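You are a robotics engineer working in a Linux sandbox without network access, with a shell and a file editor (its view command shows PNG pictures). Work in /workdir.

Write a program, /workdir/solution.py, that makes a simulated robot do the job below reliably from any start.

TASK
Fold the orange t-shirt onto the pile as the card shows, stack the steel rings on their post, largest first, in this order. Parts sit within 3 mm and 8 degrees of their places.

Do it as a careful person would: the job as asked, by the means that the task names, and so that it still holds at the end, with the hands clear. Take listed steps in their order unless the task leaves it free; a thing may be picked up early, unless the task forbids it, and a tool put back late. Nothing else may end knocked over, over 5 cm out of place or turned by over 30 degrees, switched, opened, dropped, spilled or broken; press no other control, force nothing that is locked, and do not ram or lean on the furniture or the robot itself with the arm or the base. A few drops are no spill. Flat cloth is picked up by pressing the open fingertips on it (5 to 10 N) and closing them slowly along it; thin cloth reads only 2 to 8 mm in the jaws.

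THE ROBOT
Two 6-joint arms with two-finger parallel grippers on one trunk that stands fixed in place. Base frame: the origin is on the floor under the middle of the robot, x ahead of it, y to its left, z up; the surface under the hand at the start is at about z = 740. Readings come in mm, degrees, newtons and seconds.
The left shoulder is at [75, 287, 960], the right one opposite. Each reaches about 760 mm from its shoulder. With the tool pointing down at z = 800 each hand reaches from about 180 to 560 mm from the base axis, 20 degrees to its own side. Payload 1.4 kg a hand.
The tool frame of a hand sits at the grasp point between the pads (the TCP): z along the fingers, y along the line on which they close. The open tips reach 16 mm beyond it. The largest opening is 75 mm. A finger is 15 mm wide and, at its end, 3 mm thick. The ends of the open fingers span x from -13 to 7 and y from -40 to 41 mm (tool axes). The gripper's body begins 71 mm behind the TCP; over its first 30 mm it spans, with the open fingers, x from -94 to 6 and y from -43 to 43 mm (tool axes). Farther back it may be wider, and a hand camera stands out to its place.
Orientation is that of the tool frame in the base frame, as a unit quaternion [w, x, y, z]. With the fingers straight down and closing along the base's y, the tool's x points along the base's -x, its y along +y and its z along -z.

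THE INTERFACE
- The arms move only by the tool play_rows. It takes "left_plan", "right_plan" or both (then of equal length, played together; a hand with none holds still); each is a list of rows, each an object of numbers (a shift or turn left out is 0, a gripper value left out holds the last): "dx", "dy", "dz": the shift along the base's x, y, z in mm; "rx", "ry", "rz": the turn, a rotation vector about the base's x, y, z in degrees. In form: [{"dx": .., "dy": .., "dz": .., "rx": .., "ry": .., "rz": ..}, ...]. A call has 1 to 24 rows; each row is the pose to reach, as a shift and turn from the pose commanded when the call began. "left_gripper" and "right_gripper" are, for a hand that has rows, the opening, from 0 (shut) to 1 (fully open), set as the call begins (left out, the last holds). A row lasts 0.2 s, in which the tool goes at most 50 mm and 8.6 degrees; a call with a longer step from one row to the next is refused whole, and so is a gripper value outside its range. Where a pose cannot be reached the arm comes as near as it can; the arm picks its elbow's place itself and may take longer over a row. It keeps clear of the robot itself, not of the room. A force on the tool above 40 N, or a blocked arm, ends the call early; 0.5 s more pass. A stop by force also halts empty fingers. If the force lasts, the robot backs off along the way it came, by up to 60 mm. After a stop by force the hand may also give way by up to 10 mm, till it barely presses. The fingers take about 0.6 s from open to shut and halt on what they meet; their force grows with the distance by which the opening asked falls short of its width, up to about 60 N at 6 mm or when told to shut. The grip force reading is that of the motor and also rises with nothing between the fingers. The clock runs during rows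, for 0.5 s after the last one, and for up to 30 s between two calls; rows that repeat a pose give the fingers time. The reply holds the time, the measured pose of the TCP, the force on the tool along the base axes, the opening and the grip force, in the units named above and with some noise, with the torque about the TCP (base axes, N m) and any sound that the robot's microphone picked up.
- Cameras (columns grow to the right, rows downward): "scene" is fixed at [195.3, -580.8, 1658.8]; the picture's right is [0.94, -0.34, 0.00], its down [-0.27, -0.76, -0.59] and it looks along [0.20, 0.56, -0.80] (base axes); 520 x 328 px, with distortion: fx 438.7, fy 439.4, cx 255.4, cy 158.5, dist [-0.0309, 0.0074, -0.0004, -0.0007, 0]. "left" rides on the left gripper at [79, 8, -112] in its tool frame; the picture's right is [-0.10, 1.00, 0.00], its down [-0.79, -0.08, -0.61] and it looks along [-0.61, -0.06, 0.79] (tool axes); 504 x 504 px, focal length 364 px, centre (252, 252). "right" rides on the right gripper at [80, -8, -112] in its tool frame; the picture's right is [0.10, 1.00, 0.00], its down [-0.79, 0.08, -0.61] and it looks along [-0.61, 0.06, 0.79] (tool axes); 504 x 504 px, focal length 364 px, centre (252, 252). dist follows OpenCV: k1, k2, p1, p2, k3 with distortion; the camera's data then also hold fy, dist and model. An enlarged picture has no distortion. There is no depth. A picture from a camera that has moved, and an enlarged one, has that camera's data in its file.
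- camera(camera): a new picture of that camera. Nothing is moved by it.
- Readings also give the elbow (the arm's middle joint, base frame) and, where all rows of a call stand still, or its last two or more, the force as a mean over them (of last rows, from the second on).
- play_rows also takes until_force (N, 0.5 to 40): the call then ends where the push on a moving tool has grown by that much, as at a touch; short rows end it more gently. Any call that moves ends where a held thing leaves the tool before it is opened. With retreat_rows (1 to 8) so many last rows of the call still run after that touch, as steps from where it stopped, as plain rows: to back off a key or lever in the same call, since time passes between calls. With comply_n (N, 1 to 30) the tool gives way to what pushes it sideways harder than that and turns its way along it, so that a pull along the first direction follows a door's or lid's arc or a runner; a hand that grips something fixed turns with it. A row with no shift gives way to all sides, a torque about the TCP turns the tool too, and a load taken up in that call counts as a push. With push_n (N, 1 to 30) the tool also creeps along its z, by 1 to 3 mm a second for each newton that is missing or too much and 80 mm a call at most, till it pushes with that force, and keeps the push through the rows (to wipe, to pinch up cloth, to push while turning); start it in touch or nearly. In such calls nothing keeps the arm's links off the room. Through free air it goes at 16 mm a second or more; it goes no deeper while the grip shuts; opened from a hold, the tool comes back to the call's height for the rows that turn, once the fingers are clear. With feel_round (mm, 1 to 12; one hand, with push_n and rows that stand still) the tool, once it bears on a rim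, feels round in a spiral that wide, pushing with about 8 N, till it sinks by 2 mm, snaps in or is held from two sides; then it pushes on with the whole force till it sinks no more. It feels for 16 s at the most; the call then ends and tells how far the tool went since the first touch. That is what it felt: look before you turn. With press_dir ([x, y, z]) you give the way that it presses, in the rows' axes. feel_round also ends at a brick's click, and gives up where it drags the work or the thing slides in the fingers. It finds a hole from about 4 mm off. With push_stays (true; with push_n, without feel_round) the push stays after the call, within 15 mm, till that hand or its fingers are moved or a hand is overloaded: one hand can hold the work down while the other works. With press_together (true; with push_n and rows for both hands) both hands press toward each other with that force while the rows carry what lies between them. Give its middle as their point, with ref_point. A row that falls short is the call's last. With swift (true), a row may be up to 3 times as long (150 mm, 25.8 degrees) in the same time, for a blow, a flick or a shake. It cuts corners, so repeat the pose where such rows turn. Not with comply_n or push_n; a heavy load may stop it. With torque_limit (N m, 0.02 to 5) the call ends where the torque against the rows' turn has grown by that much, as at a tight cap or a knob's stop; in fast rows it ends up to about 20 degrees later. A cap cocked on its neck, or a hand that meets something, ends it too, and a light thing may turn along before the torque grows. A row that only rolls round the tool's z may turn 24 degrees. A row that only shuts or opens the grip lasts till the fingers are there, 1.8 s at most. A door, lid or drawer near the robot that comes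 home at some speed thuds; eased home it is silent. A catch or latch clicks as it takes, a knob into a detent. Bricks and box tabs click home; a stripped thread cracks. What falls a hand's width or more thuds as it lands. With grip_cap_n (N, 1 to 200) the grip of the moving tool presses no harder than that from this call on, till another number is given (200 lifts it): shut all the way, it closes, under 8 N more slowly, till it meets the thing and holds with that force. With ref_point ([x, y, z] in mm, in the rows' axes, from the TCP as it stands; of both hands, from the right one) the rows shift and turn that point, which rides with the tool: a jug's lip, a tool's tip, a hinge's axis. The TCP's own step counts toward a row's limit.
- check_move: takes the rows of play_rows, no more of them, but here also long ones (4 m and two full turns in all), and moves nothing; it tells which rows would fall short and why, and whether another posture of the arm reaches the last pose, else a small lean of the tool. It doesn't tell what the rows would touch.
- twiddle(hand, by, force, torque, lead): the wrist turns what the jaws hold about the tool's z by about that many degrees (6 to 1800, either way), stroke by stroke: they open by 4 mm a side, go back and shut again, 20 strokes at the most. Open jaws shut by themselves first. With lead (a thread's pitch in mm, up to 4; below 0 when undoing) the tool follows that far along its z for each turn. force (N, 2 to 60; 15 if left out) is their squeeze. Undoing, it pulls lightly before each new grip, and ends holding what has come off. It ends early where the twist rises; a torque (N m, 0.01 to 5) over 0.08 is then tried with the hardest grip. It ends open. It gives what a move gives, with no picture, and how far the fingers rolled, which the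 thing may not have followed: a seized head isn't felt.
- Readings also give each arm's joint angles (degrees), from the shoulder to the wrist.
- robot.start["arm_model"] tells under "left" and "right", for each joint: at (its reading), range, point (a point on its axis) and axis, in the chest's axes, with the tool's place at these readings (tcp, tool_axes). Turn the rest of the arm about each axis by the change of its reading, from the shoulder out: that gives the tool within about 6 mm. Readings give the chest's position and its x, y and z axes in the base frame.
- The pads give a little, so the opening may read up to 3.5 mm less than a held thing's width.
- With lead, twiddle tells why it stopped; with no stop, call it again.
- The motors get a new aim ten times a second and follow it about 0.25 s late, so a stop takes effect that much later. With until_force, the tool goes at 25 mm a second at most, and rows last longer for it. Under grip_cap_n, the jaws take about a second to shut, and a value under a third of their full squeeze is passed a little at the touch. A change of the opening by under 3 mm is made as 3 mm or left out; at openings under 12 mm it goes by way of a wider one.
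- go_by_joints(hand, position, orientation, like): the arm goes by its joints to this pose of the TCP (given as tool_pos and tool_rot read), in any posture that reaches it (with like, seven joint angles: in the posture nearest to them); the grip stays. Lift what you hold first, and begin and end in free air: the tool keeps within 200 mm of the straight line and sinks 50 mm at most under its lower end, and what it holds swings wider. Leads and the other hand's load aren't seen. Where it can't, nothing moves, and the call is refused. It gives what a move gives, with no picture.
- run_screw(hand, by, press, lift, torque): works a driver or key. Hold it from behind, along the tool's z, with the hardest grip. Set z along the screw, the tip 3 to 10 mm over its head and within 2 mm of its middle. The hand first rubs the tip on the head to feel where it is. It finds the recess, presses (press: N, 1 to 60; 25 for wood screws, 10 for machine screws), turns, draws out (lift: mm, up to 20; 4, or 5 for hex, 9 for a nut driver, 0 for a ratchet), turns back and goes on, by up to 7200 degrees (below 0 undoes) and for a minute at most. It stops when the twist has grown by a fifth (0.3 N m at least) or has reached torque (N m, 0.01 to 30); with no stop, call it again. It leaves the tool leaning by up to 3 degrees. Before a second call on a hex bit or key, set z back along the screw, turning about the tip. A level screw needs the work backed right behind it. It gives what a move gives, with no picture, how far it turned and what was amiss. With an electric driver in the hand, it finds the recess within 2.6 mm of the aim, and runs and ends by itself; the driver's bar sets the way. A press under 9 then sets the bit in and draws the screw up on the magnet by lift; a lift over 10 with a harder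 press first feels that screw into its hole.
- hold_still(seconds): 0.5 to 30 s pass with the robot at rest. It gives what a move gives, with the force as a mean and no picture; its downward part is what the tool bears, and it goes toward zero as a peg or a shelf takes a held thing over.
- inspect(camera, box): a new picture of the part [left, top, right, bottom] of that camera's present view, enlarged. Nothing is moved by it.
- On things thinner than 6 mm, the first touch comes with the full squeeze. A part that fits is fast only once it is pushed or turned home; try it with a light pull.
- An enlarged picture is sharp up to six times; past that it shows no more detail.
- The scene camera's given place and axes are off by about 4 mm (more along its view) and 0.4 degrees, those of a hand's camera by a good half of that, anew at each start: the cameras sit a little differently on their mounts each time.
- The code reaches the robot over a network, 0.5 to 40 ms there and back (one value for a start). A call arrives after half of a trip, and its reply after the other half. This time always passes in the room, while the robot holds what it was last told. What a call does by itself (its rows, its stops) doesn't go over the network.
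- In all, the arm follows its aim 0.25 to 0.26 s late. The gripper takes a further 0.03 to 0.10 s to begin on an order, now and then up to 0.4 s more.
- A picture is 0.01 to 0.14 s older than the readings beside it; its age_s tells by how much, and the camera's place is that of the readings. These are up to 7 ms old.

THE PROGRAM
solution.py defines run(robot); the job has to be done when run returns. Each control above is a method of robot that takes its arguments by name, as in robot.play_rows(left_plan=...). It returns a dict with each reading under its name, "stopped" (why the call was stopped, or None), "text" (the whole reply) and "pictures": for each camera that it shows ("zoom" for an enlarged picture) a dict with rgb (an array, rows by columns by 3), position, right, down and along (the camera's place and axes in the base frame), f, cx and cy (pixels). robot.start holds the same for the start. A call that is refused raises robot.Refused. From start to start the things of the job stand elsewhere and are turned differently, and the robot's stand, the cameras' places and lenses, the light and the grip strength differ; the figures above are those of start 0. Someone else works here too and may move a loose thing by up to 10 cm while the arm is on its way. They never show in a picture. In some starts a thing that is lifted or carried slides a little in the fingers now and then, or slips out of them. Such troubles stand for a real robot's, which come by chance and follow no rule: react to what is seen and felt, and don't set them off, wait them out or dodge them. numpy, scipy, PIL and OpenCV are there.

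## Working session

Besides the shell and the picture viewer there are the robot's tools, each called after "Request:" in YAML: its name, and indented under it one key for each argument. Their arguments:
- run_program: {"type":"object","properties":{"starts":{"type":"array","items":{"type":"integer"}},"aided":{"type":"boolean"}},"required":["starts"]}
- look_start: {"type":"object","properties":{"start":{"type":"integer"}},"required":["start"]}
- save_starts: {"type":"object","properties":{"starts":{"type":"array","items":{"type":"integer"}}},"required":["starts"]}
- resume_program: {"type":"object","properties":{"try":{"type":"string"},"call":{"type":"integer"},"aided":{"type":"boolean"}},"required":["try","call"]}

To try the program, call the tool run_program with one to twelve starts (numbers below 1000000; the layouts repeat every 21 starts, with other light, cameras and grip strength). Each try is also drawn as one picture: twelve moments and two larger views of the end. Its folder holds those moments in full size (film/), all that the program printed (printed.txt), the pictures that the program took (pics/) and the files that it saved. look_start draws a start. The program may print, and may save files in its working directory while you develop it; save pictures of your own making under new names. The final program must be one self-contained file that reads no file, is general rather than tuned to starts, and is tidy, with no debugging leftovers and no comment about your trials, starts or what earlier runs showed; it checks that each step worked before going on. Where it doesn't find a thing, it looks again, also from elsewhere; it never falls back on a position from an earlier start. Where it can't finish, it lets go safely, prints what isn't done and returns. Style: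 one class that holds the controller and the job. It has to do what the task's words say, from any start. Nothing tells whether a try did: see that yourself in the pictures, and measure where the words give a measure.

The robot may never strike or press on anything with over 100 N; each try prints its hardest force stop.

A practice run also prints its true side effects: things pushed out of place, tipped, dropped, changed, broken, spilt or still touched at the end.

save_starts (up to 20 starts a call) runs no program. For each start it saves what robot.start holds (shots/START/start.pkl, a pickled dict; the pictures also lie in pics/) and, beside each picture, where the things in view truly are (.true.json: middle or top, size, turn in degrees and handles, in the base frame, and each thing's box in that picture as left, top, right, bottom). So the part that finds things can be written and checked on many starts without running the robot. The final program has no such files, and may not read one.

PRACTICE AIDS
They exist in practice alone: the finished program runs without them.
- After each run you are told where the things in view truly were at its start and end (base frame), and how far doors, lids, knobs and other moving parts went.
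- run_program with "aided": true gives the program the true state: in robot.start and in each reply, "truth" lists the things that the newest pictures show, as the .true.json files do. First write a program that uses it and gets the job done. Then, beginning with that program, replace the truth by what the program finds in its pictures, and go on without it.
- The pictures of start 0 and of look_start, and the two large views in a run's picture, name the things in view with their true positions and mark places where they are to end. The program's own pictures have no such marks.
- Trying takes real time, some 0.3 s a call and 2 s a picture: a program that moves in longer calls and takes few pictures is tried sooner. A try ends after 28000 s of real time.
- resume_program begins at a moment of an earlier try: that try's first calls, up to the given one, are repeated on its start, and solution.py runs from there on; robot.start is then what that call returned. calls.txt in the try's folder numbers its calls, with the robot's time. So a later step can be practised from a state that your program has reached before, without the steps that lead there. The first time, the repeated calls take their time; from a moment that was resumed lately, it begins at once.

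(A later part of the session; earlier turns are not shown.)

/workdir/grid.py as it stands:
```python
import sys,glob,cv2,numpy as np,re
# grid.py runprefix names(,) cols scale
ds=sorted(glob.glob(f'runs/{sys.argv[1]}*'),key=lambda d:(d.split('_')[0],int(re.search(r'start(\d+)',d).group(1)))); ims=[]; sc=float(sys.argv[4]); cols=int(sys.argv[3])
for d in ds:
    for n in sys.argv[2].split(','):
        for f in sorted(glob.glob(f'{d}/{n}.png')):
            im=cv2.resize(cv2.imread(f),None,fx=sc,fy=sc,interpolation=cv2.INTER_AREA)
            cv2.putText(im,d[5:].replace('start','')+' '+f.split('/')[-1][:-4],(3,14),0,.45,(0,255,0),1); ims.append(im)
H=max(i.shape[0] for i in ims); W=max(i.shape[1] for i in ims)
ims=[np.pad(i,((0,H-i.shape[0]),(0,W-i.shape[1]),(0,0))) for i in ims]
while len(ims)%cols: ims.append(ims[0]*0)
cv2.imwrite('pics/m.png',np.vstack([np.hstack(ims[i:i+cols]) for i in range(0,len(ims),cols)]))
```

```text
truly, parts that move: brown carton left bottom flap turns from 90 (shut) to 0 (open) degrees: 0 at the start, 0 to 0 on the way, 0 at the end; brown carton left wall turns from 90 (shut) to 0 (open) degrees: 2 at the start, 2 to 2 on the way, 2 at the end; brown carton front bottom flap turns from 90 (shut) to 0 (open) degrees: 0 at the start, 0 to 0 on the way, 0 at the end; brown carton left top flap turns from 90 (shut) to 0 (open) degrees: 0 at the start, 0 to 0 on the way, 0 at the end; brown carton front top flap turns from 90 (shut) to 0 (open) degrees: 0 at the start, 0 to 0 on the way, 0 at the end; brown carton back bottom flap turns from 90 (shut) to 0 (open) degrees: 0 at the start, 0 to 0 on the way, 0 at the end; brown carton back wall turns from 90 (shut) to 0 (open) degrees: 178 at the start, 178 to 178 on the way, 178 at the end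; brown carton back top flap turns from 90 (shut) to 0 (open) degrees: 0 at the start, 0 to 0 on the way, 0 at the end

start 6014: the program ran to its end; ended at 702 s after 387 calls; force stops 1, the hardest at 40 N; side effects: none; picture: runs/043_start6014/film.png
truly, at the start (base frame, mm): orange t-shirt middle [410.0, 299.0, 742.0], its own corners (two of the hem, then the upper outer ends) [[194.0, 113.0, 742.0], [165.0, 444.0, 742.0], [502.0, 560.0, 743.0], [546.0, 57.0, 743.0]], the middle of its top edge [612.0, 316.0, 742.0], 100% lying open; large ballast ring middle [578.0, -137.0, 746.0], turned 79.0 degrees; medium ballast ring middle [623.0, 83.0, 746.0], turned -89.0 degrees; small ballast ring middle [494.0, -263.0, 746.0], turned -98.0 degrees; tiny ballast ring middle [567.0, -254.0, 746.0], turned -172.0 degrees; brown carton left bottom flap middle [250.0, -560.0, 748.0], turned to 0.0 degrees (shut 90.0, open 0.0); probe box middle [230.0, -360.0, 755.0], turned -87.0 degrees; gauge block box middle [320.0, -360.0, 754.0], turned -94.0 degrees; brown carton left wall middle [335.0, -560.0, 748.0], turned to 2.0 degrees (shut 90.0, open 0.0); brown carton front bottom flap middle [246.0, -595.0, 742.0], turned to 0.0 degrees (shut 90.0, open 0.0); brown carton middle [335.0, -595.0, 742.0], turned -90.0 degrees; load cell box middle [410.0, -360.0, 760.0], turned -85.0 degrees; brown carton left top flap middle [420.0, -560.0, 748.0], turned to 0.0 degrees (shut 90.0, open 0.0); brown carton front top flap middle [424.0, -595.0, 742.0], turned to 0.0 degrees (shut 90.0, open 0.0); address label middle [560.0, -380.0, 815.0], turned -90.0 degrees; folded orange t-shirt middle [297.0, -151.0, 771.0], turned -90.0 degrees
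truly, at the end (base frame, mm): orange t-shirt middle [299.0, -153.0, 794.0], its own corners (two of the hem, then the upper outer ends) [[401.0, -103.0, 788.0], [387.0, -229.0, 789.0], [333.0, -122.0, 787.0], [333.0, -174.0, 796.0]], the middle of its top edge [403.0, -157.0, 789.0], 25% lying open; large ballast ring middle [480.0, -82.0, 754.0], turned 71.0 degrees; medium ballast ring middle [481.0, -82.0, 766.0], turned -102.0 degrees; small ballast ring middle [480.0, -82.0, 778.0], turned -11.0 degrees; tiny ballast ring middle [480.0, -82.0, 790.0], turned -145.0 degrees; probe box middle [230.0, -360.0, 755.0], turned -87.0 degrees; gauge block box middle [320.0, -360.0, 754.0], turned -94.0 degrees; load cell box middle [410.0, -360.0, 760.0], turned -85.0 degrees; folded orange t-shirt middle [296.0, -151.0, 771.0], turned -90.0 degrees; folded orange t-shirt middle [307.0, -148.0, 750.0], turned -93.0 degrees; brown carton left bottom flap middle [250.0, -560.0, 748.0], turned to 0.0 degrees (shut 90.0, open 0.0); brown carton left wall middle [335.0, -560.0, 748.0], turned to 2.0 degrees (shut 90.0, open 0.0); address label middle [560.0, -380.0, 815.0], turned -90.0 degrees; brown carton front bottom flap middle [246.0, -595.0, 742.0], turned to 0.0 degrees (shut 90.0, open 0.0); brown carton left top flap middle [420.0, -560.0, 748.0], turned to 0.0 degrees (shut 90.0, open 0.0); brown carton middle [335.0, -595.0, 742.0], turned -90.0 degrees
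truly, parts that move: brown carton left bottom flap turns from 90 (shut) to 0 (open) degrees: 0 at the start, 0 to 0 on the way, 0 at the end; brown carton left wall turns from 90 (shut) to 0 (open) degrees: 2 at the start, 2 to 2 on the way, 2 at the end; brown carton front bottom flap turns from 90 (shut) to 0 (open) degrees: 0 at the start, 0 to 0 on the way, 0 at the end; brown carton left top flap turns from 90 (shut) to 0 (open) degrees: 0 at the start, 0 to 0 on the way, 0 at the end; brown carton front top flap turns from 90 (shut) to 0 (open) degrees: 0 at the start, 0 to 0 on the way, 0 at the end; brown carton back bottom flap turns from 90 (shut) to 0 (open) degrees: 0 at the start, 0 to 0 on the way, 0 at the end

start 6016: the program ran to its end; ended at 577 s after 339 calls; force stops 1, the hardest at 40 N; side effects: none; picture: runs/043_start6016/film.png
truly, at the start (base frame, mm): orange t-shirt middle [420.0, 280.0, 742.0], its own corners (two of the hem, then the upper outer ends) [[200.0, 98.0, 742.0], [178.0, 431.0, 742.0], [518.0, 539.0, 743.0], [551.0, 35.0, 743.0]], the middle of its top edge [622.0, 293.0, 742.0], 100% lying open; large ballast ring middle [503.0, -189.0, 746.0], turned -78.0 degrees; medium ballast ring middle [591.0, -197.0, 746.0], turned -132.0 degrees; small ballast ring middle [607.0, -20.0, 746.0], turned -10.0 degrees; tiny ballast ring middle [414.0, 36.0, 746.0], turned 160.0 degrees; probe box middle [230.0, -360.0, 755.0], turned -87.0 degrees; gauge block box middle [320.0, -360.0, 754.0], turned -94.0 degrees; brown carton left bottom flap middle [250.0, -560.0, 748.0], turned to 0.0 degrees (shut 90.0, open 0.0); brown carton left wall middle [335.0, -560.0, 748.0], turned to 2.0 degrees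 (shut 90.0, open 0.0); brown carton front bottom flap middle [246.0, -595.0, 742.0], turned to 0.0 degrees (shut 90.0, open 0.0); load cell box middle [410.0, -360.0, 760.0], turned -85.0 degrees; brown carton middle [335.0, -595.0, 742.0], turned -90.0 degrees; brown carton left top flap middle [420.0, -560.0, 748.0], turned to 0.0 degrees (shut 90.0, open 0.0); brown carton front top flap middle [424.0, -595.0, 742.0], turned to 0.0 degrees (shut 90.0, open 0.0); address label middle [560.0, -380.0, 815.0], turned -90.0 degrees; folded orange t-shirt middle [285.0, -148.0, 771.0], turned -90.0 degrees
truly, at the end (base frame, mm): orange t-shirt middle [273.0, -140.0, 794.0], its own corners (two of the hem, then the upper outer ends) [[382.0, -91.0, 797.0], [359.0, -204.0, 796.0], [293.0, -86.0, 796.0], [290.0, -163.0, 791.0]], the middle of its top edge [375.0, -136.0, 789.0], 26% lying open; large ballast ring middle [480.0, -81.0, 754.0], turned -146.0 degrees; medium ballast ring middle [481.0, -82.0, 766.0], turned 127.0 degrees; small ballast ring middle [479.0, -82.0, 778.0], turned 155.0 degrees; tiny ballast ring middle [480.0, -82.0, 790.0], turned -15.0 degrees; probe box middle [230.0, -360.0, 755.0], turned -87.0 degrees; gauge block box middle [320.0, -360.0, 754.0], turned -94.0 degrees; load cell box middle [410.0, -360.0, 760.0], turned -85.0 degrees; folded orange t-shirt middle [285.0, -147.0, 771.0], turned -90.0 degrees; folded orange t-shirt middle [295.0, -144.0, 750.0], turned -92.0 degrees; brown carton left bottom flap middle [250.0, -560.0, 748.0], turned to 0.0 degrees (shut 90.0, open 0.0); brown carton left wall middle [335.0, -560.0, 748.0], turned to 2.0 degrees (shut 90.0, open 0.0); address label middle [560.0, -380.0, 815.0],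 turned -90.0 degrees; brown carton front bottom flap middle [246.0, -595.0, 742.0], turned to 0.0 degrees (shut 90.0, open 0.0); brown carton left top flap middle [420.0, -560.0, 748.0], turned to 0.0 degrees (shut 90.0, open 0.0); brown carton middle [335.0, -595.0, 742.0], turned -90.0 degrees
truly, parts that move: brown carton left bottom flap turns from 90 (shut) to 0 (open) degrees: 0 at the start, 0 to 0 on the way, 0 at the end; brown carton left wall turns from 90 (shut) to 0 (open) degrees: 2 at the start, 2 to 2 on the way, 2 at the end; brown carton front bottom flap turns from 90 (shut) to 0 (open) degrees: 0 at the start, 0 to 0 on the way, 0 at the end; brown carton left top flap turns from 90 (shut) to 0 (open) degrees: 0 at the start, 0 to 0 on the way, 0 at the end; brown carton front top flap turns from 90 (shut) to 0 (open) degrees: 0 at the start, 0 to 0 on the way, 0 at the end; brown carton back bottom flap turns from 90 (shut) to 0 (open) degrees: 0 at the start, 0 to 0 on the way, 0 at the end; brown carton back wall turns from 90 (shut) to 0 (open) degrees: 178 at the start, 178 to 178 on the way, 178 at the end; brown carton back top flap turns from 90 (shut) to 0 (open) degrees: 0 at the start, 0 to 0 on the way, 0 at the end

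start 6019: the program ran to its end; ended at 569 s after 328 calls; force stops 1, the hardest at 40 N; side effects: none; picture: runs/043_start6019/film.png
truly, at the start (base frame, mm): orange t-shirt middle [422.0, 263.0, 742.0], its own corners (two of the hem, then the upper outer ends) [[208.0, 74.0, 742.0], [175.0, 406.0, 742.0], [512.0, 525.0, 743.0], [561.0, 23.0, 743.0]], the middle of its top edge [624.0, 283.0, 742.0], 100% lying open; large ballast ring middle [539.0, -214.0, 746.0], turned 6.0 degrees; medium ballast ring middle [605.0, -102.0, 746.0], turned -100.0 degrees; small ballast ring middle [545.0, -324.0, 746.0], turned 140.0 degrees; tiny ballast ring middle [471.0, -325.0, 746.0], turned -75.0 degrees; probe box middle [230.0, -410.0, 755.0], turned -87.0 degrees; gauge block box middle [320.0, -410.0, 754.0], turned -94.0 degrees; brown carton left bottom flap middle [250.0, -610.0, 748.0], turned to 0.0 degrees (shut 90.0, open 0.0); brown carton left wall middle [335.0, -610.0, 748.0], turned to 2.0 degrees (shut 90.0, open 0.0); brown carton front bottom flap middle [246.0, -645.0, 742.0], turned to 0.0 degrees (shut 90.0, open 0.0); load cell box middle [410.0, -410.0, 760.0], turned -85.0 degrees; brown carton middle [335.0, -645.0, 742.0], turned -90.0 degrees; folded orange t-shirt middle [295.0, -171.0, 771.0], turned -89.0 degrees; brown carton left top flap middle [420.0, -610.0, 748.0], turned to 0.0 degrees (shut 90.0, open 0.0); folded orange t-shirt middle [305.0, -167.0, 750.0], turned -92.0 degrees; brown carton front top flap middle [424.0, -645.0, 742.0], turned to 0.0 degrees (shut 90.0, open 0.0)
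truly, at the end (base frame, mm): orange t-shirt middle [293.0, -167.0, 796.0], its own corners (two of the hem, then the upper outer ends) [[394.0, -129.0, 788.0], [366.0, -223.0, 787.0], [336.0, -138.0, 801.0], [331.0, -212.0, 803.0]], the middle of its top edge [395.0, -153.0, 790.0], 24% lying open; large ballast ring middle [480.0, -132.0, 754.0], turned 58.0 degrees; medium ballast ring middle [480.0, -132.0, 766.0], turned 70.0 degrees; small ballast ring middle [480.0, -131.0, 778.0], turned 45.0 degrees; tiny ballast ring middle [479.0, -132.0, 790.0], turned -131.0 degrees; probe box middle [230.0, -410.0, 755.0], turned -87.0 degrees; gauge block box middle [320.0, -410.0, 754.0], turned -94.0 degrees; folded orange t-shirt middle [295.0, -171.0, 771.0], turned -89.0 degrees; load cell box middle [410.0, -410.0, 760.0], turned -85.0 degrees; folded orange t-shirt middle [305.0, -167.0, 750.0], turned -92.0 degrees; address label middle [560.0, -430.0, 815.0], turned -90.0 degrees; brown carton left bottom flap middle [250.0, -610.0, 748.0], turned to 0.0 degrees (shut 90.0, open 0.0); brown carton left wall middle [335.0, -610.0, 748.0], turned to 2.0 degrees (shut 90.0, open 0.0); brown carton left top flap middle [420.0, -610.0, 748.0], turned to 0.0 degrees (shut 90.0, open 0.0); brown carton front bottom flap middle [246.0, -645.0, 742.0], turned to 0.0 degrees (shut 90.0, open 0.0); label feeder middle [586.0, -430.0, 777.0], turned -90.0 degrees
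truly, parts that move: brown carton left bottom flap turns from 90 (shut) to 0 (open) degrees: 0 at the start, 0 to 0 on the way, 0 at the end; brown carton left wall turns from 90 (shut) to 0 (open) degrees: 2 at the start, 2 to 2 on the way, 2 at the end; brown carton front bottom flap turns from 90 (shut) to 0 (open) degrees: 0 at the start, 0 to 0 on the way, 0 at the end; brown carton left top flap turns from 90 (shut) to 0 (open) degrees: 0 at the start, 0 to 0 on the way, 0 at the end; brown carton front top flap turns from 90 (shut) to 0 (open) degrees: 0 at the start, 0 to 0 on the way, 0 at the end; brown carton back bottom flap turns from 90 (shut) to 0 (open) degrees: 0 at the start, 0 to 0 on the way, 0 at the end

start 6021: the program ran to its end; ended at 536 s after 315 calls; force stops 0; side effects: none; picture: runs/043_start6021/film.png
truly, at the start (base frame, mm): orange t-shirt middle [412.0, 257.0, 742.0], its own corners (two of the hem, then the upper outer ends) [[185.0, 85.0, 742.0], [176.0, 417.0, 742.0], [520.0, 512.0, 743.0], [534.0, 8.0, 743.0]], the middle of its top edge [615.0, 262.0, 742.0], 100% lying open; large ballast ring middle [493.0, -220.0, 746.0], turned -93.0 degrees; medium ballast ring middle [603.0, -135.0, 746.0], turned 171.0 degrees; small ballast ring middle [517.0, -305.0, 746.0], turned -16.0 degrees; tiny ballast ring middle [571.0, -230.0, 746.0], turned -140.0 degrees; folded orange t-shirt middle [290.0, -198.0, 771.0], turned -87.0 degrees; folded orange t-shirt middle [301.0, -193.0, 750.0], turned -90.0 degrees; load cell box middle [410.0, -410.0, 760.0], turned -85.0 degrees; gauge block box middle [320.0, -410.0, 754.0], turned -94.0 degrees; probe box middle [230.0, -410.0, 755.0], turned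 -87.0 degrees; address label middle [560.0, -430.0, 815.0], turned -90.0 degrees; label feeder middle [586.0, -430.0, 777.0], turned -90.0 degrees; folding card middle [731.0, -174.0, 834.0], turned -88.0 degrees
truly, at the end (base frame, mm): orange t-shirt middle [288.0, -194.0, 795.0], its own corners (two of the hem, then the upper outer ends) [[381.0, -125.0, 787.0], [367.0, -250.0, 788.0], [298.0, -143.0, 796.0], [319.0, -246.0, 807.0]], the middle of its top edge [387.0, -197.0, 784.0], 25% lying open; large ballast ring middle [480.0, -132.0, 754.0], turned -22.0 degrees; medium ballast ring middle [480.0, -132.0, 766.0], turned 98.0 degrees; small ballast ring middle [480.0, -132.0, 778.0], turned -16.0 degrees; tiny ballast ring middle [480.0, -132.0, 790.0], turned 131.0 degrees; probe box middle [230.0, -410.0, 755.0], turned -87.0 degrees; folded orange t-shirt middle [290.0, -198.0, 771.0], turned -87.0 degrees; gauge block box middle [320.0, -410.0, 754.0], turned -94.0 degrees; folded orange t-shirt middle [301.0, -193.0, 750.0], turned -90.0 degrees; load cell box middle [410.0, -410.0, 760.0], turned -85.0 degrees; address label middle [560.0, -430.0, 815.0], turned -90.0 degrees; brown carton left bottom flap middle [250.0, -610.0, 748.0], turned to 0.0 degrees (shut 90.0, open 0.0); brown carton left wall middle [335.0, -610.0, 748.0], turned to 2.0 degrees (shut 90.0, open 0.0); brown carton front bottom flap middle [246.0, -645.0, 742.0], turned to 0.0 degrees (shut 90.0, open 0.0); label feeder middle [586.0, -430.0, 777.0], turned -90.0 degrees; brown carton left top flap middle [420.0, -610.0, 748.0], turned to 0.0 degrees (shut 90.0, open 0.0)
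truly, parts that move: brown carton left wall turns from 90 (shut) to 0 (open) degrees: 2 at the start, 2 to 2 on the way, 2 at the end; brown carton left bottom flap turns from 90 (shut) to 0 (open) degrees: 0 at the start, 0 to 0 on the way, 0 at the end; brown carton front bottom flap turns from 90 (shut) to 0 (open) degrees: 0 at the start, 0 to 0 on the way, 0 at the end; brown carton left top flap turns from 90 (shut) to 0 (open) degrees: 0 at the start, 0 to 0 on the way, 0 at the end

start 6023: the program ran to its end; ended at 537 s after 311 calls; force stops 0; side effects: none; picture: runs/043_start6023/film.png
truly, at the start (base frame, mm): orange t-shirt middle [422.0, 244.0, 742.0], its own corners (two of the hem, then the upper outer ends) [[202.0, 63.0, 742.0], [180.0, 396.0, 742.0], [520.0, 504.0, 743.0], [553.0, 0.0, 743.0]], the middle of its top edge [624.0, 257.0, 742.0], 100% lying open; large ballast ring middle [518.0, -225.0, 746.0], turned 117.0 degrees; medium ballast ring middle [516.0, -325.0, 746.0], turned -9.0 degrees; small ballast ring middle [510.0, -52.0, 746.0], turned -176.0 degrees; tiny ballast ring middle [576.0, -147.0, 746.0], turned 19.0 degrees; probe box middle [230.0, -410.0, 755.0], turned -87.0 degrees; gauge block box middle [320.0, -410.0, 754.0], turned -94.0 degrees; brown carton left bottom flap middle [250.0, -610.0, 748.0], turned to 0.0 degrees (shut 90.0, open 0.0); brown carton left wall middle [335.0, -610.0, 748.0], turned to 2.0 degrees (shut 90.0, open 0.0); load cell box middle [410.0, -410.0, 760.0], turned -85.0 degrees; brown carton front bottom flap middle [246.0, -645.0, 742.0], turned to 0.0 degrees (shut 90.0, open 0.0); folded orange t-shirt middle [295.0, -155.0, 771.0], turned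 -95.0 degrees; brown carton middle [335.0, -645.0, 742.0], turned -90.0 degrees; folded orange t-shirt middle [305.0, -157.0, 750.0], turned -97.0 degrees; brown carton left top flap middle [420.0, -610.0, 748.0], turned to 0.0 degrees (shut 90.0, open 0.0); brown carton front top flap middle [424.0, -645.0, 742.0], turned to 0.0 degrees (shut 90.0, open 0.0)
truly, at the end (base frame, mm): orange t-shirt middle [303.0, -154.0, 795.0], its own corners (two of the hem, then the upper outer ends) [[396.0, -109.0, 787.0], [379.0, -214.0, 789.0], [346.0, -124.0, 793.0], [335.0, -180.0, 797.0]], the middle of its top edge [404.0, -160.0, 785.0], 25% lying open; large ballast ring middle [479.0, -132.0, 754.0], turned 51.0 degrees; medium ballast ring middle [480.0, -132.0, 766.0], turned -102.0 degrees; small ballast ring middle [480.0, -132.0, 778.0], turned -42.0 degrees; tiny ballast ring middle [480.0, -132.0, 790.0], turned -130.0 degrees; probe box middle [230.0, -410.0, 755.0], turned -87.0 degrees; gauge block box middle [320.0, -410.0, 754.0], turned -94.0 degrees; folded orange t-shirt middle [295.0, -155.0, 771.0], turned -95.0 degrees; load cell box middle [410.0, -410.0, 760.0], turned -85.0 degrees; folded orange t-shirt middle [305.0, -157.0, 750.0], turned -97.0 degrees; address label middle [560.0, -430.0, 815.0], turned -90.0 degrees; brown carton left bottom flap middle [250.0, -610.0, 748.0], turned to 0.0 degrees (shut 90.0, open 0.0); brown carton left wall middle [335.0, -610.0, 748.0], turned to 2.0 degrees (shut 90.0, open 0.0); label feeder middle [586.0, -430.0, 777.0], turned -90.0 degrees; brown carton left top flap middle [420.0, -610.0, 748.0], turned to 0.0 degrees (shut 90.0, open 0.0); brown carton front bottom flap middle [246.0, -645.0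, 742.0], turned to 0.0 degrees (shut 90.0, open 0.0)
truly, parts that move: brown carton left bottom flap turns from 90 (shut) to 0 (open) degrees: 0 at the start, 0 to 0 on the way, 0 at the end; brown carton left wall turns from 90 (shut) to 0 (open) degrees: 2 at the start, 2 to 2 on the way, 2 at the end; brown carton front bottom flap turns from 90 (shut) to 0 (open) degrees: 0 at the start, 0 to 0 on the way, 0 at the end; brown carton left top flap turns from 90 (shut) to 0 (open) degrees: 0 at the start, 0 to 0 on the way, 0 at the end; brown carton front top flap turns from 90 (shut) to 0 (open) degrees: 0 at the start, 0 to 0 on the way, 0 at the end; brown carton back bottom flap turns from 90 (shut) to 0 (open) degrees: 0 at the start, 0 to 0 on the way, 0 at the end

start 6024: the program ran to its end; ended at 1016 s after 509 calls; force stops 0; side effects: none; picture: runs/043_start6024/film.png
truly, at the start (base frame, mm): orange t-shirt middle [429.0, 319.0, 742.0], its own corners (two of the hem, then the upper outer ends) [[205.0, 143.0, 742.0], [190.0, 476.0, 742.0], [533.0, 577.0, 743.0], [555.0, 72.0, 743.0]], the middle of its top edge [632.0, 328.0, 742.0], 100% lying open; large ballast ring middle [500.0, -172.0, 746.0], turned -149.0 degrees; medium ballast ring middle [581.0, -50.0, 746.0], turned 150.0 degrees; small ballast ring middle [587.0, -274.0, 746.0], turned 142.0 degrees; tiny ballast ring middle [490.0, 4.0, 746.0], turned -142.0 degrees; folded orange t-shirt middle [295.0, -117.0, 771.0], turned -96.0 degrees; folded orange t-shirt middle [305.0, -120.0, 750.0], turned -99.0 degrees; gauge block box middle [320.0, -360.0, 754.0], turned -94.0 degrees; probe box middle [230.0, -360.0, 755.0], turned -87.0 degrees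; load cell box middle [410.0, -360.0, 760.0], turned -85.0 degrees; address label middle [560.0, -380.0, 815.0], turned -90.0 degrees; label feeder middle [586.0, -380.0, 777.0], turned -90.0 degrees
truly, at the end (base frame, mm): orange t-shirt middle [291.0, -120.0, 796.0], its own corners (two of the hem, then the upper outer ends) [[369.0, -71.0, 787.0], [355.0, -188.0, 787.0], [333.0, -59.0, 795.0], [313.0, -184.0, 798.0]], the middle of its top edge [395.0, -118.0, 788.0], 24% lying open; large ballast ring middle [480.0, -82.0, 754.0], turned 36.0 degrees; medium ballast ring middle [480.0, -82.0, 766.0], turned -26.0 degrees; small ballast ring middle [480.0, -82.0, 778.0], turned 9.0 degrees; tiny ballast ring middle [480.0, -82.0, 790.0], turned 165.0 degrees; probe box middle [230.0, -360.0, 755.0], turned -87.0 degrees; gauge block box middle [320.0, -360.0, 754.0], turned -94.0 degrees; load cell box middle [410.0, -360.0, 760.0], turned -85.0 degrees; folded orange t-shirt middle [295.0, -117.0, 771.0], turned -96.0 degrees; folded orange t-shirt middle [305.0, -120.0, 750.0], turned -99.0 degrees; brown carton left bottom flap middle [250.0, -560.0, 748.0], turned to 0.0 degrees (shut 90.0, open 0.0); brown carton left wall middle [335.0, -560.0, 748.0], turned to 2.0 degrees (shut 90.0, open 0.0); address label middle [560.0, -380.0, 815.0], turned -90.0 degrees; brown carton front bottom flap middle [246.0, -595.0, 742.0], turned to 0.0 degrees (shut 90.0, open 0.0); brown carton left top flap middle [420.0, -560.0, 748.0], turned to 0.0 degrees (shut 90.0, open 0.0); brown carton middle [335.0, -595.0, 742.0], turned -90.0 degrees
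truly, parts that move: brown carton left wall turns from 90 (shut) to 0 (open) degrees: 2 at the start, 2 to 2 on the way, 2 at the end; brown carton left top flap turns from 90 (shut) to 0 (open) degrees: 0 at the start, 0 to 0 on the way, 0 at the end; brown carton front top flap turns from 90 (shut) to 0 (open) degrees: 0 at the start, 0 to 0 on the way, 0 at the end; brown carton left bottom flap turns from 90 (shut) to 0 (open) degrees: 0 at the start, 0 to 0 on the way, 0 at the end; brown carton front bottom flap turns from 90 (shut) to 0 (open) degrees: 0 at the start, 0 to 0 on the way, 0 at the end

start 6008: the program ran to its end; ended at 646 s after 334 calls; force stops 0; side effects: none; picture: runs/043_start6008/film.png
truly, at the start (base frame, mm): orange t-shirt middle [416.0, 297.0, 742.0], its own corners (two of the hem, then the upper outer ends) [[207.0, 103.0, 742.0], [166.0, 434.0, 742.0], [499.0, 561.0, 743.0], [561.0, 60.0, 743.0]], the middle of its top edge [617.0, 321.0, 742.0], 100% lying open; large ballast ring middle [490.0, -164.0, 746.0], turned -93.0 degrees; medium ballast ring middle [565.0, -47.0, 746.0], turned 99.0 degrees; small ballast ring middle [403.0, 33.0, 746.0], turned -107.0 degrees; tiny ballast ring middle [532.0, -236.0, 746.0], turned 107.0 degrees; brown carton left bottom flap middle [250.0, -560.0, 748.0], turned to 0.0 degrees (shut 90.0, open 0.0); probe box middle [230.0, -360.0, 755.0], turned -87.0 degrees; gauge block box middle [320.0, -360.0, 754.0], turned -94.0 degrees; brown carton left wall middle [335.0, -560.0, 748.0], turned to 2.0 degrees (shut 90.0, open 0.0); brown carton front bottom flap middle [246.0, -595.0, 742.0], turned to 0.0 degrees (shut 90.0, open 0.0); brown carton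 middle [335.0, -595.0, 742.0], turned -90.0 degrees; load cell box middle [410.0, -360.0, 760.0], turned -85.0 degrees; brown carton left top flap middle [420.0, -560.0, 748.0], turned to 0.0 degrees (shut 90.0, open 0.0); brown carton front top flap middle [424.0, -595.0, 742.0], turned to 0.0 degrees (shut 90.0, open 0.0); address label middle [560.0, -380.0, 815.0], turned -90.0 degrees; brown carton back bottom flap middle [246.0, -745.0, 751.0], turned to 0.0 degrees (shut 90.0, open 0.0)
truly, at the end (base frame, mm): orange t-shirt middle [292.0, -166.0, 794.0], its own corners (two of the hem, then the upper outer ends) [[393.0, -91.0, 788.0], [382.0, -217.0, 787.0], [304.0, -98.0, 798.0], [319.0, -149.0, 797.0]], the middle of its top edge [402.0, -144.0, 778.0], 26% lying open; large ballast ring middle [480.0, -82.0, 754.0], turned -103.0 degrees; medium ballast ring middle [291.0, 42.0, 746.0], turned 60.0 degrees; small ballast ring middle [429.0, 6.0, 746.0], turned -98.0 degrees; tiny ballast ring middle [532.0, -236.0, 746.0], turned 107.0 degrees; probe box middle [230.0, -360.0, 755.0], turned -87.0 degrees; gauge block box middle [320.0, -360.0, 754.0], turned -94.0 degrees; load cell box middle [410.0, -360.0, 760.0], turned -85.0 degrees; folded orange t-shirt middle [287.0, -162.0, 771.0], turned -86.0 degrees; folded orange t-shirt middle [300.0, -155.0, 750.0], turned -88.0 degrees; brown carton left bottom flap middle [250.0, -560.0, 748.0], turned to 0.0 degrees (shut 90.0, open 0.0); brown carton left wall middle [335.0, -560.0, 748.0], turned to 2.0 degrees (shut 90.0, open 0.0); address label middle [560.0, -380.0, 815.0], turned -90.0 degrees; brown carton front bottom flap middle [246.0, -595.0, 742.0], turned to 0.0 degrees (shut 90.0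, open 0.0); brown carton left top flap middle [420.0, -560.0, 748.0], turned to 0.0 degrees (shut 90.0, open 0.0); brown carton middle [335.0, -595.0, 742.0], turned -90.0 degrees
truly, parts that move: brown carton left bottom flap turns from 90 (shut) to 0 (open) degrees: 0 at the start, 0 to 0 on the way, 0 at the end; brown carton left wall turns from 90 (shut) to 0 (open) degrees: 2 at the start, 2 to 2 on the way, 2 at the end; brown carton front bottom flap turns from 90 (shut) to 0 (open) degrees: 0 at the start, 0 to 0 on the way, 0 at the end; brown carton left top flap turns from 90 (shut) to 0 (open) degrees: 0 at the start, 0 to 0 on the way, 0 at the end; brown carton front top flap turns from 90 (shut) to 0 (open) degrees: 0 at the start, 0 to 0 on the way, 0 at the end; brown carton back bottom flap turns from 90 (shut) to 0 (open) degrees: 0 at the start, 0 to 0 on the way, 0 at the end; brown carton back wall turns from 90 (shut) to 0 (open) degrees: 178 at the start, 178 to 178 on the way, 178 at the end; brown carton back top flap turns from 90 (shut) to 0 (open) degrees: 0 at the start, 0 to 0 on the way, 0 at the end
Not done: stacking the rings (the 49 mm ring is not on the post).

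start 6013: the program ran to its end; ended at 575 s after 332 calls; force stops 0; side effects: none; picture: runs/043_start6013/film.png
truly, at the start (base frame, mm): orange t-shirt middle [421.0, 271.0, 742.0], its own corners (two of the hem, then the upper outer ends) [[202.0, 88.0, 742.0], [178.0, 420.0, 742.0], [518.0, 530.0, 743.0], [553.0, 27.0, 743.0]], the middle of its top edge [623.0, 285.0, 742.0], 100% lying open; large ballast ring middle [614.0, -129.0, 746.0], turned -100.0 degrees; medium ballast ring middle [569.0, -46.0, 746.0], turned 90.0 degrees; small ballast ring middle [477.0, 11.0, 746.0], turned 97.0 degrees; tiny ballast ring middle [400.0, -273.0, 746.0], turned -11.0 degrees; folded orange t-shirt middle [287.0, -106.0, 771.0], turned -88.0 degrees; folded orange t-shirt middle [298.0, -101.0, 750.0], turned -90.0 degrees; gauge block box middle [320.0, -360.0, 754.0], turned -94.0 degrees; probe box middle [230.0, -360.0, 755.0], turned -87.0 degrees; load cell box middle [410.0, -360.0, 760.0], turned -85.0 degrees; address label middle [560.0, -380.0, 815.0], turned -90.0 degrees; label feeder middle [586.0, -380.0, 777.0], turned -90.0 degrees
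truly, at the end (base frame, mm): orange t-shirt middle [287.0, -103.0, 796.0], its own corners (two of the hem, then the upper outer ends) [[393.0, -61.0, 788.0], [384.0, -135.0, 791.0], [291.0, -46.0, 790.0], [313.0, -156.0, 799.0]], the middle of its top edge [380.0, -104.0, 793.0], 22% lying open; large ballast ring middle [480.0, -82.0, 754.0], turned 50.0 degrees; medium ballast ring middle [479.0, -82.0, 766.0], turned -151.0 degrees; small ballast ring middle [480.0, -82.0, 778.0], turned -70.0 degrees; tiny ballast ring middle [480.0, -82.0, 790.0], turned -86.0 degrees; probe box middle [230.0, -360.0, 755.0], turned -87.0 degrees; gauge block box middle [320.0, -360.0, 754.0], turned -94.0 degrees; load cell box middle [410.0, -360.0, 760.0], turned -85.0 degrees; folded orange t-shirt middle [287.0, -106.0, 771.0], turned -88.0 degrees; folded orange t-shirt middle [298.0, -101.0, 750.0], turned -90.0 degrees; brown carton left bottom flap middle [250.0, -560.0, 748.0], turned to 0.0 degrees (shut 90.0, open 0.0); brown carton left wall middle [335.0, -560.0, 748.0], turned to 2.0 degrees (shut 90.0, open 0.0); address label middle [560.0, -380.0, 815.0], turned -90.0 degrees; brown carton front bottom flap middle [246.0, -595.0, 742.0], turned to 0.0 degrees (shut 90.0, open 0.0); brown carton left top flap middle [420.0, -560.0, 748.0], turned to 0.0 degrees (shut 90.0, open 0.0); brown carton middle [335.0, -595.0, 742.0], turned -90.0 degrees
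truly, parts that move: brown carton left wall turns from 90 (shut) to 0 (open) degrees: 2 at the start, 2 to 2 on the way, 2 at the end; brown carton left top flap turns from 90 (shut) to 0 (open) degrees: 0 at the start, 0 to 0 on the way, 0 at the end; brown carton back wall turns from 90 (shut) to 0 (open) degrees: 178 at the start, 178 to 178 on the way, 178 at the end; brown carton back top flap turns from 90 (shut) to 0 (open) degrees: 0 at the start, 0 to 0 on the way, 0 at the end; brown carton front top flap turns from 90 (shut) to 0 (open) degrees: 0 at the start, 0 to 0 on the way, 0 at the end; brown carton left bottom flap turns from 90 (shut) to 0 (open) degrees: 0 at the start, 0 to 0 on the way, 0 at the end; brown carton front bottom flap turns from 90 (shut) to 0 (open) degrees: 0 at the start, 0 to 0 on the way, 0 at the end

start 6025: the program ran to its end; ended at 571 s after 342 calls; force stops 0; side effects: none; picture: runs/043_start6025/film.png
truly, at the start (base frame, mm): orange t-shirt middle [415.0, 208.0, 742.0], its own corners (two of the hem, then the upper outer ends) [[191.0, 32.0, 742.0], [177.0, 365.0, 742.0], [519.0, 465.0, 743.0], [540.0, -39.0, 743.0]], the middle of its top edge [618.0, 217.0, 742.0], 100% lying open; large ballast ring middle [540.0, -295.0, 746.0], turned -19.0 degrees; medium ballast ring middle [658.0, -5.0, 746.0], turned -61.0 degrees; small ballast ring middle [620.0, -196.0, 746.0], turned 16.0 degrees; tiny ballast ring middle [490.0, -411.0, 746.0], turned -135.0 degrees; folded orange t-shirt middle [305.0, -254.0, 771.0], turned -84.0 degrees; folded orange t-shirt middle [317.0, -246.0, 750.0], turned -86.0 degrees; gauge block box middle [320.0, -460.0, 754.0], turned -94.0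 degrees; probe box middle [230.0, -460.0, 755.0], turned -87.0 degrees; load cell box middle [410.0, -460.0, 760.0], turned -85.0 degrees; address label middle [560.0, -480.0, 815.0], turned -90.0 degrees; label feeder middle [586.0, -480.0, 777.0], turned -90.0 degrees
truly, at the end (base frame, mm): orange t-shirt middle [295.0, -260.0, 795.0], its own corners (two of the hem, then the upper outer ends) [[369.0, -209.0, 787.0], [380.0, -283.0, 787.0], [326.0, -193.0, 789.0], [341.0, -301.0, 803.0]], the middle of its top edge [391.0, -236.0, 783.0], 25% lying open; large ballast ring middle [481.0, -182.0, 754.0], turned -105.0 degrees; medium ballast ring middle [481.0, -182.0, 766.0], turned -173.0 degrees; small ballast ring middle [481.0, -182.0, 778.0], turned -39.0 degrees; tiny ballast ring middle [481.0, -182.0, 790.0], turned -109.0 degrees; folded orange t-shirt middle [305.0, -254.0, 771.0], turned -84.0 degrees; folded orange t-shirt middle [317.0, -246.0, 750.0], turned -86.0 degrees; probe box middle [230.0, -460.0, 755.0], turned -87.0 degrees; gauge block box middle [320.0, -460.0, 754.0], turned -94.0 degrees; load cell box middle [410.0, -460.0, 760.0], turned -85.0 degrees; address label middle [560.0, -480.0, 815.0], turned -90.0 degrees; brown carton left bottom flap middle [250.0, -660.0, 748.0], turned to 0.0 degrees (shut 90.0, open 0.0); label feeder middle [586.0, -480.0, 777.0], turned -90.0 degrees; brown carton left wall middle [335.0, -660.0, 748.0], turned to 2.0 degrees (shut 90.0, open 0.0); brown carton left top flap middle [420.0, -660.0, 748.0], turned to 0.0 degrees (shut 90.0, open 0.0); brown carton middle [335.0, -695.0, 742.0], turned -90.0 degrees
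truly, parts that move: brown carton left wall turns from 90 (shut) to 0 (open) degrees: 2 at the start, 2 to 2 on the way, 2 at the end; brown carton left top flap turns from 90 (shut) to 0 (open) degrees: 0 at the start, 0 to 0 on the way, 0 at the end; brown carton left bottom flap turns from 90 (shut) to 0 (open) degrees: 0 at the start, 0 to 0 on the way, 0 at the end; brown carton front top flap turns from 90 (shut) to 0 (open) degrees: 0 at the start, 0 to 0 on the way, 0 at the end
```

```bash
cd /workdir; rm -rf src_043; cp -r src src_043; awk '/lies_on_pile/{f=1} f' runs/043_start6008/log.txt | grep -v "touch_down\|sight_hole" | cut -c1-260 | head -80; python3 grid.py 043 res0 4 1.1
```

```text
[155] t=256.4 lies_on_pile () -> True | o [35.6, 0.0] pile [ 289.7 -163.6    3.8]
[159] t=263.3 survey (((400 -80) (400 -260))) -> None | o [35.6, 0.0] loose [(58, [494, -180], 1.24), (40, [398, 16], 1.18), (31, [541, -253], 1.15), (58, [478, -180], 1.27), (49, [543, -69], 1.1)]
[166] t=283.1 sight_post () -> None | o [35.6, 75.0]
  [166] t=283.1 best_grasp ({centre:[ 478. -180.  746.] size:58.0 score:1.2653247}) -> (right 0 <rot [0.0, 0.0]>) | o [35.6, 75.0]
  [168] t=286.9 ring_near (right 58.0 [ 478. -180.  746.] 51) -> [ 486.6 -170.8  743.7] | o [35.6, 75.0]
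  [170] t=288.9 ring_near (right 58.0 [ 486.6 -170.8  743.7] 18) -> [ 487.1 -163.8  744. ] | o [35.6, 75.0]
 [175] t=296.1 pick_ring ({centre:[ 486.6 -170.8  743.7] size:58.0 score:1.2653247}) -> (right 0) | o [35.6, 57.0]
  [193] t=325.2 line_up (58.0 <rot [0.0, 0.0]>) -> None | o [35.6, 56.8]
  [202] t=339.0 line_up (58.0 <rot [0.0, 0.0]>) -> 4.6 | o [35.6, 56.8]
  [211] t=353.8 line_up (58.0 <rot [0.0, 0.0]>) -> 6.1 | o [35.6, 56.8]
 [216] t=363.4 thread_ring (58.0 0.0) -> None | o [35.6, 74.0]
 [219] t=365.8 is_stacked (58.0 0.0) -> True | o [35.6, 74.0]
[219] t=365.8 stack_ring (58.0 0.0) -> True | o [35.6, 74.0]
  [219] t=365.8 best_grasp ({centre:[543. -69. 746.] size:49.0 score:1.1036}) -> (right 22 <rot [0.26, 0.27]>) | o [35.6, 74.0]
  [221] t=371.4 ring_near (right 49.0 [543. -69. 746.] 51) -> [568.3 -55.  740.3] | o [35.6, 70.8]
  [224] t=376.7 ring_near (right 49.0 [568.3 -55.  740.3] 18) -> [567.4 -49.4 740.9] | o [35.6, 70.8]
 [228] t=382.9 pick_ring ({centre:[568.3 -55.  740.3] size:49.0 score:1.1036}) -> (right 22) | o [35.6, 47.6]
 [234] t=391.6 bring_near ({centre:[280.   31.4 746. ] size:49.0 score:1.1036} right 22) -> True | o [35.6, 71.6]
  [234] t=391.6 best_grasp ({centre:[280.   31.4 746. ] size:49.0 score:1.1036}) -> (right 0 <rot [0.0, 0.0]>) | o [35.6, 71.6]
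  [237] t=394.7 ring_near (right 49.0 [280.   31.4 746. ] 51) -> [285.3  23.  749. ] | o [35.6, 71.6]
  [240] t=398.9 ring_near (right 49.0 [285.3  23.  749. ] 18) -> [282.9  27.  747.2] | o [35.6, 71.6]
 [245] t=406.9 pick_ring ({centre:[285.3  23.  749. ] size:49.0 score:1.1036}) -> None | o [35.6, 71.4]
[245] t=406.9 stack_ring (49.0 12.0) -> False | o [35.6, 71.4]
[250] t=412.7 survey (((400 -80) (400 -260))) -> None | o [35.6, 0.0] loose [(40, [397, 17], 1.2), (31, [539, -251], 1.16)]
[250] t=412.7 stack_ring (49.0 12.0) -> False | o [35.6, 0.0]
[256] t=428.8 survey (((430 -170) (370 0) (380 -330))) -> None | o [35.6, 0.0] loose [(40, [392, 13], 1.21), (31, [530, -249], 1.16), (40, [406, 19], 1.21), (31, [513, -250], 1.14)]
  [256] t=428.8 best_grasp ({centre:[392.  13. 746.] size:49.0 score:1.2116234}) -> (right 0 <rot [0.0, 0.0]>) | o [35.6, 0.0]
  [258] t=446.8 ring_near (right 49.0 [392.  13. 746.] 51) -> [408.   25.  744.1] | o [35.6, 71.2]
  [260] t=448.9 ring_near (right 49.0 [408.   25.  744.1] 18) -> [410.3  34.8 737. ] | o [35.6, 71.2]
 [266] t=457.4 pick_ring ({centre:[408.   25.  744.1] size:49.0 score:1.2116234}) -> None | o [35.6, 71.0]
[266] t=457.4 stack_ring (49.0 12.0) -> False | o [35.6, 71.0]
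[270] t=462.1 survey (((400 -80) (400 -260))) -> None | o [35.6, 0.0] loose [(40, [408, 7], 1.18), (31, [540, -255], 1.12)]
  [270] t=462.1 best_grasp ({centre:[408.   7. 746.] size:49.0 score:1.1761193}) -> (right 0 <rot [0.0, 0.0]>) | o [35.6, 0.0]
  [272] t=474.9 ring_near (right 49.0 [408.   7. 746.] 51) -> [416.5  15.7 742.1] | o [35.6, 71.2]
  [275] t=480.4 ring_near (right 49.0 [416.5  15.7 742.1] 18) -> [417.   24.  739.5] | o [35.6, 71.2]
 [281] t=489.4 pick_ring ({centre:[416.5  15.7 742.1] size:49.0 score:1.1761193}) -> None | o [35.6, 70.8]
[281] t=489.4 stack_ring (49.0 12.0) -> False | o [35.6, 70.8]
[287] t=496.0 survey (((430 -170) (370 0) (380 -330))) -> None | o [35.6, 0.0] loose [(40, [410, -6], 1.22), (31, [530, -251], 1.18), (40, [423, 1], 1.25), (31, [512, -249], 1.12)]
  [287] t=496.0 best_grasp ({centre:[423.   1. 746.] size:49.0 score:1.2479321}) -> (right 0 <rot [0.0, 0.0]>) | o [35.6, 0.0]
  [289] t=518.3 ring_near (right 49.0 [423.   1. 746.] 51) -> [426.6   8.1 737.5] | o [35.6, 71.0]
  [292] t=523.0 ring_near (right 49.0 [426.6   8.1 737.5] 18) -> None | o [35.6, 71.0]
 [293] t=525.1 pick_ring ({centre:[426.6   8.1 737.5] size:49.0 score:1.2479321}) -> None | o [35.6, 71.0]
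[293] t=525.1 stack_ring (49.0 12.0) -> False | o [35.6, 71.0]
[297] t=530.6 survey (((400 -80) (400 -260))) -> None | o [35.6, 0.0] loose [(40, [417, -2], 1.18), (31, [540, -254], 1.13)]
  [297] t=530.6 best_grasp ({centre:[417.  -2. 746.] size:49.0 score:1.1782011}) -> (right 0 <rot [0.0, 0.0]>) | o [35.6, 0.0]
  [299] t=543.3 ring_near (right 49.0 [417.  -2. 746.] 51) -> [423.9   6.3 743.3] | o [35.6, 71.2]
  [301] t=545.9 ring_near (right 49.0 [423.9   6.3 743.3] 18) -> [426.6  14.6 739.2] | o [35.6, 71.2]
 [307] t=555.1 pick_ring ({centre:[423.9   6.3 743.3] size:49.0 score:1.1782011}) -> None | o [35.6, 71.2]
[307] t=555.1 stack_ring (49.0 12.0) -> False | o [35.6, 71.2]
[313] t=562.0 survey (((430 -170) (370 0) (380 -330))) -> None | o [35.6, 0.0] loose [(40, [419, -14], 1.22), (31, [529, -250], 1.14), (40, [433, -9], 1.24), (31, [514, -249], 1.15)]
  [313] t=562.0 best_grasp ({centre:[433.  -9. 746.] size:49.0 score:1.2444997}) -> (right 0 <rot [0.0, 0.0]>) | o [35.6, 0.0]
  [315] t=585.9 ring_near (right 49.0 [433.  -9. 746.] 51) -> [433.8   0.9 739.6] | o [35.6, 71.4]
  [317] t=588.6 ring_near (right 49.0 [433.8   0.9 739.6] 18) -> None | o [35.6, 71.4]
 [318] t=590.5 pick_ring ({centre:[433.8   0.9 739.6] size:49.0 score:1.2444997}) -> None | o [35.6, 71.4]
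[318] t=590.5 stack_ring (49.0 12.0) -> False | o [35.6, 71.4]
[322] t=595.4 survey (((400 -80) (400 -260))) -> None | o [35.6, 0.0] loose [(40, [426, -11], 1.2), (31, [540, -255], 1.2)]
  [322] t=595.4 best_grasp ({centre:[426. -11. 746.] size:49.0 score:1.1998503}) -> (right 0 <rot [0.0, 0.0]>) | o [35.6, 0.0]
  [324] t=610.7 ring_near (right 49.0 [426. -11. 746.] 51) -> [433.1   1.2 738.9] | o [35.6, 71.2]
  [326] t=614.0 ring_near (right 49.0 [433.1   1.2 738.9] 18) -> None | o [35.6, 71.2]
 [327] t=615.7 pick_ring ({centre:[433.1   1.2 738.9] size:49.0 score:1.1998503}) -> None | o [35.6, 71.2]
[327] t=615.7 stack_ring (49.0 12.0) -> False | o [35.6, 71.2]
[333] t=624.4 survey (((430 -170) (370 0) (380 -330))) -> None | o [35.6, 0.0] loose [(40, [420, -14], 1.22), (31, [531, -251], 1.18), (40, [433, -8], 1.23), (31, [513, -250], 1.1)]
[334] t=645.7 withdraw () -> None | o [35.6, 0.0]
END 645.7 3278.687493801117
```

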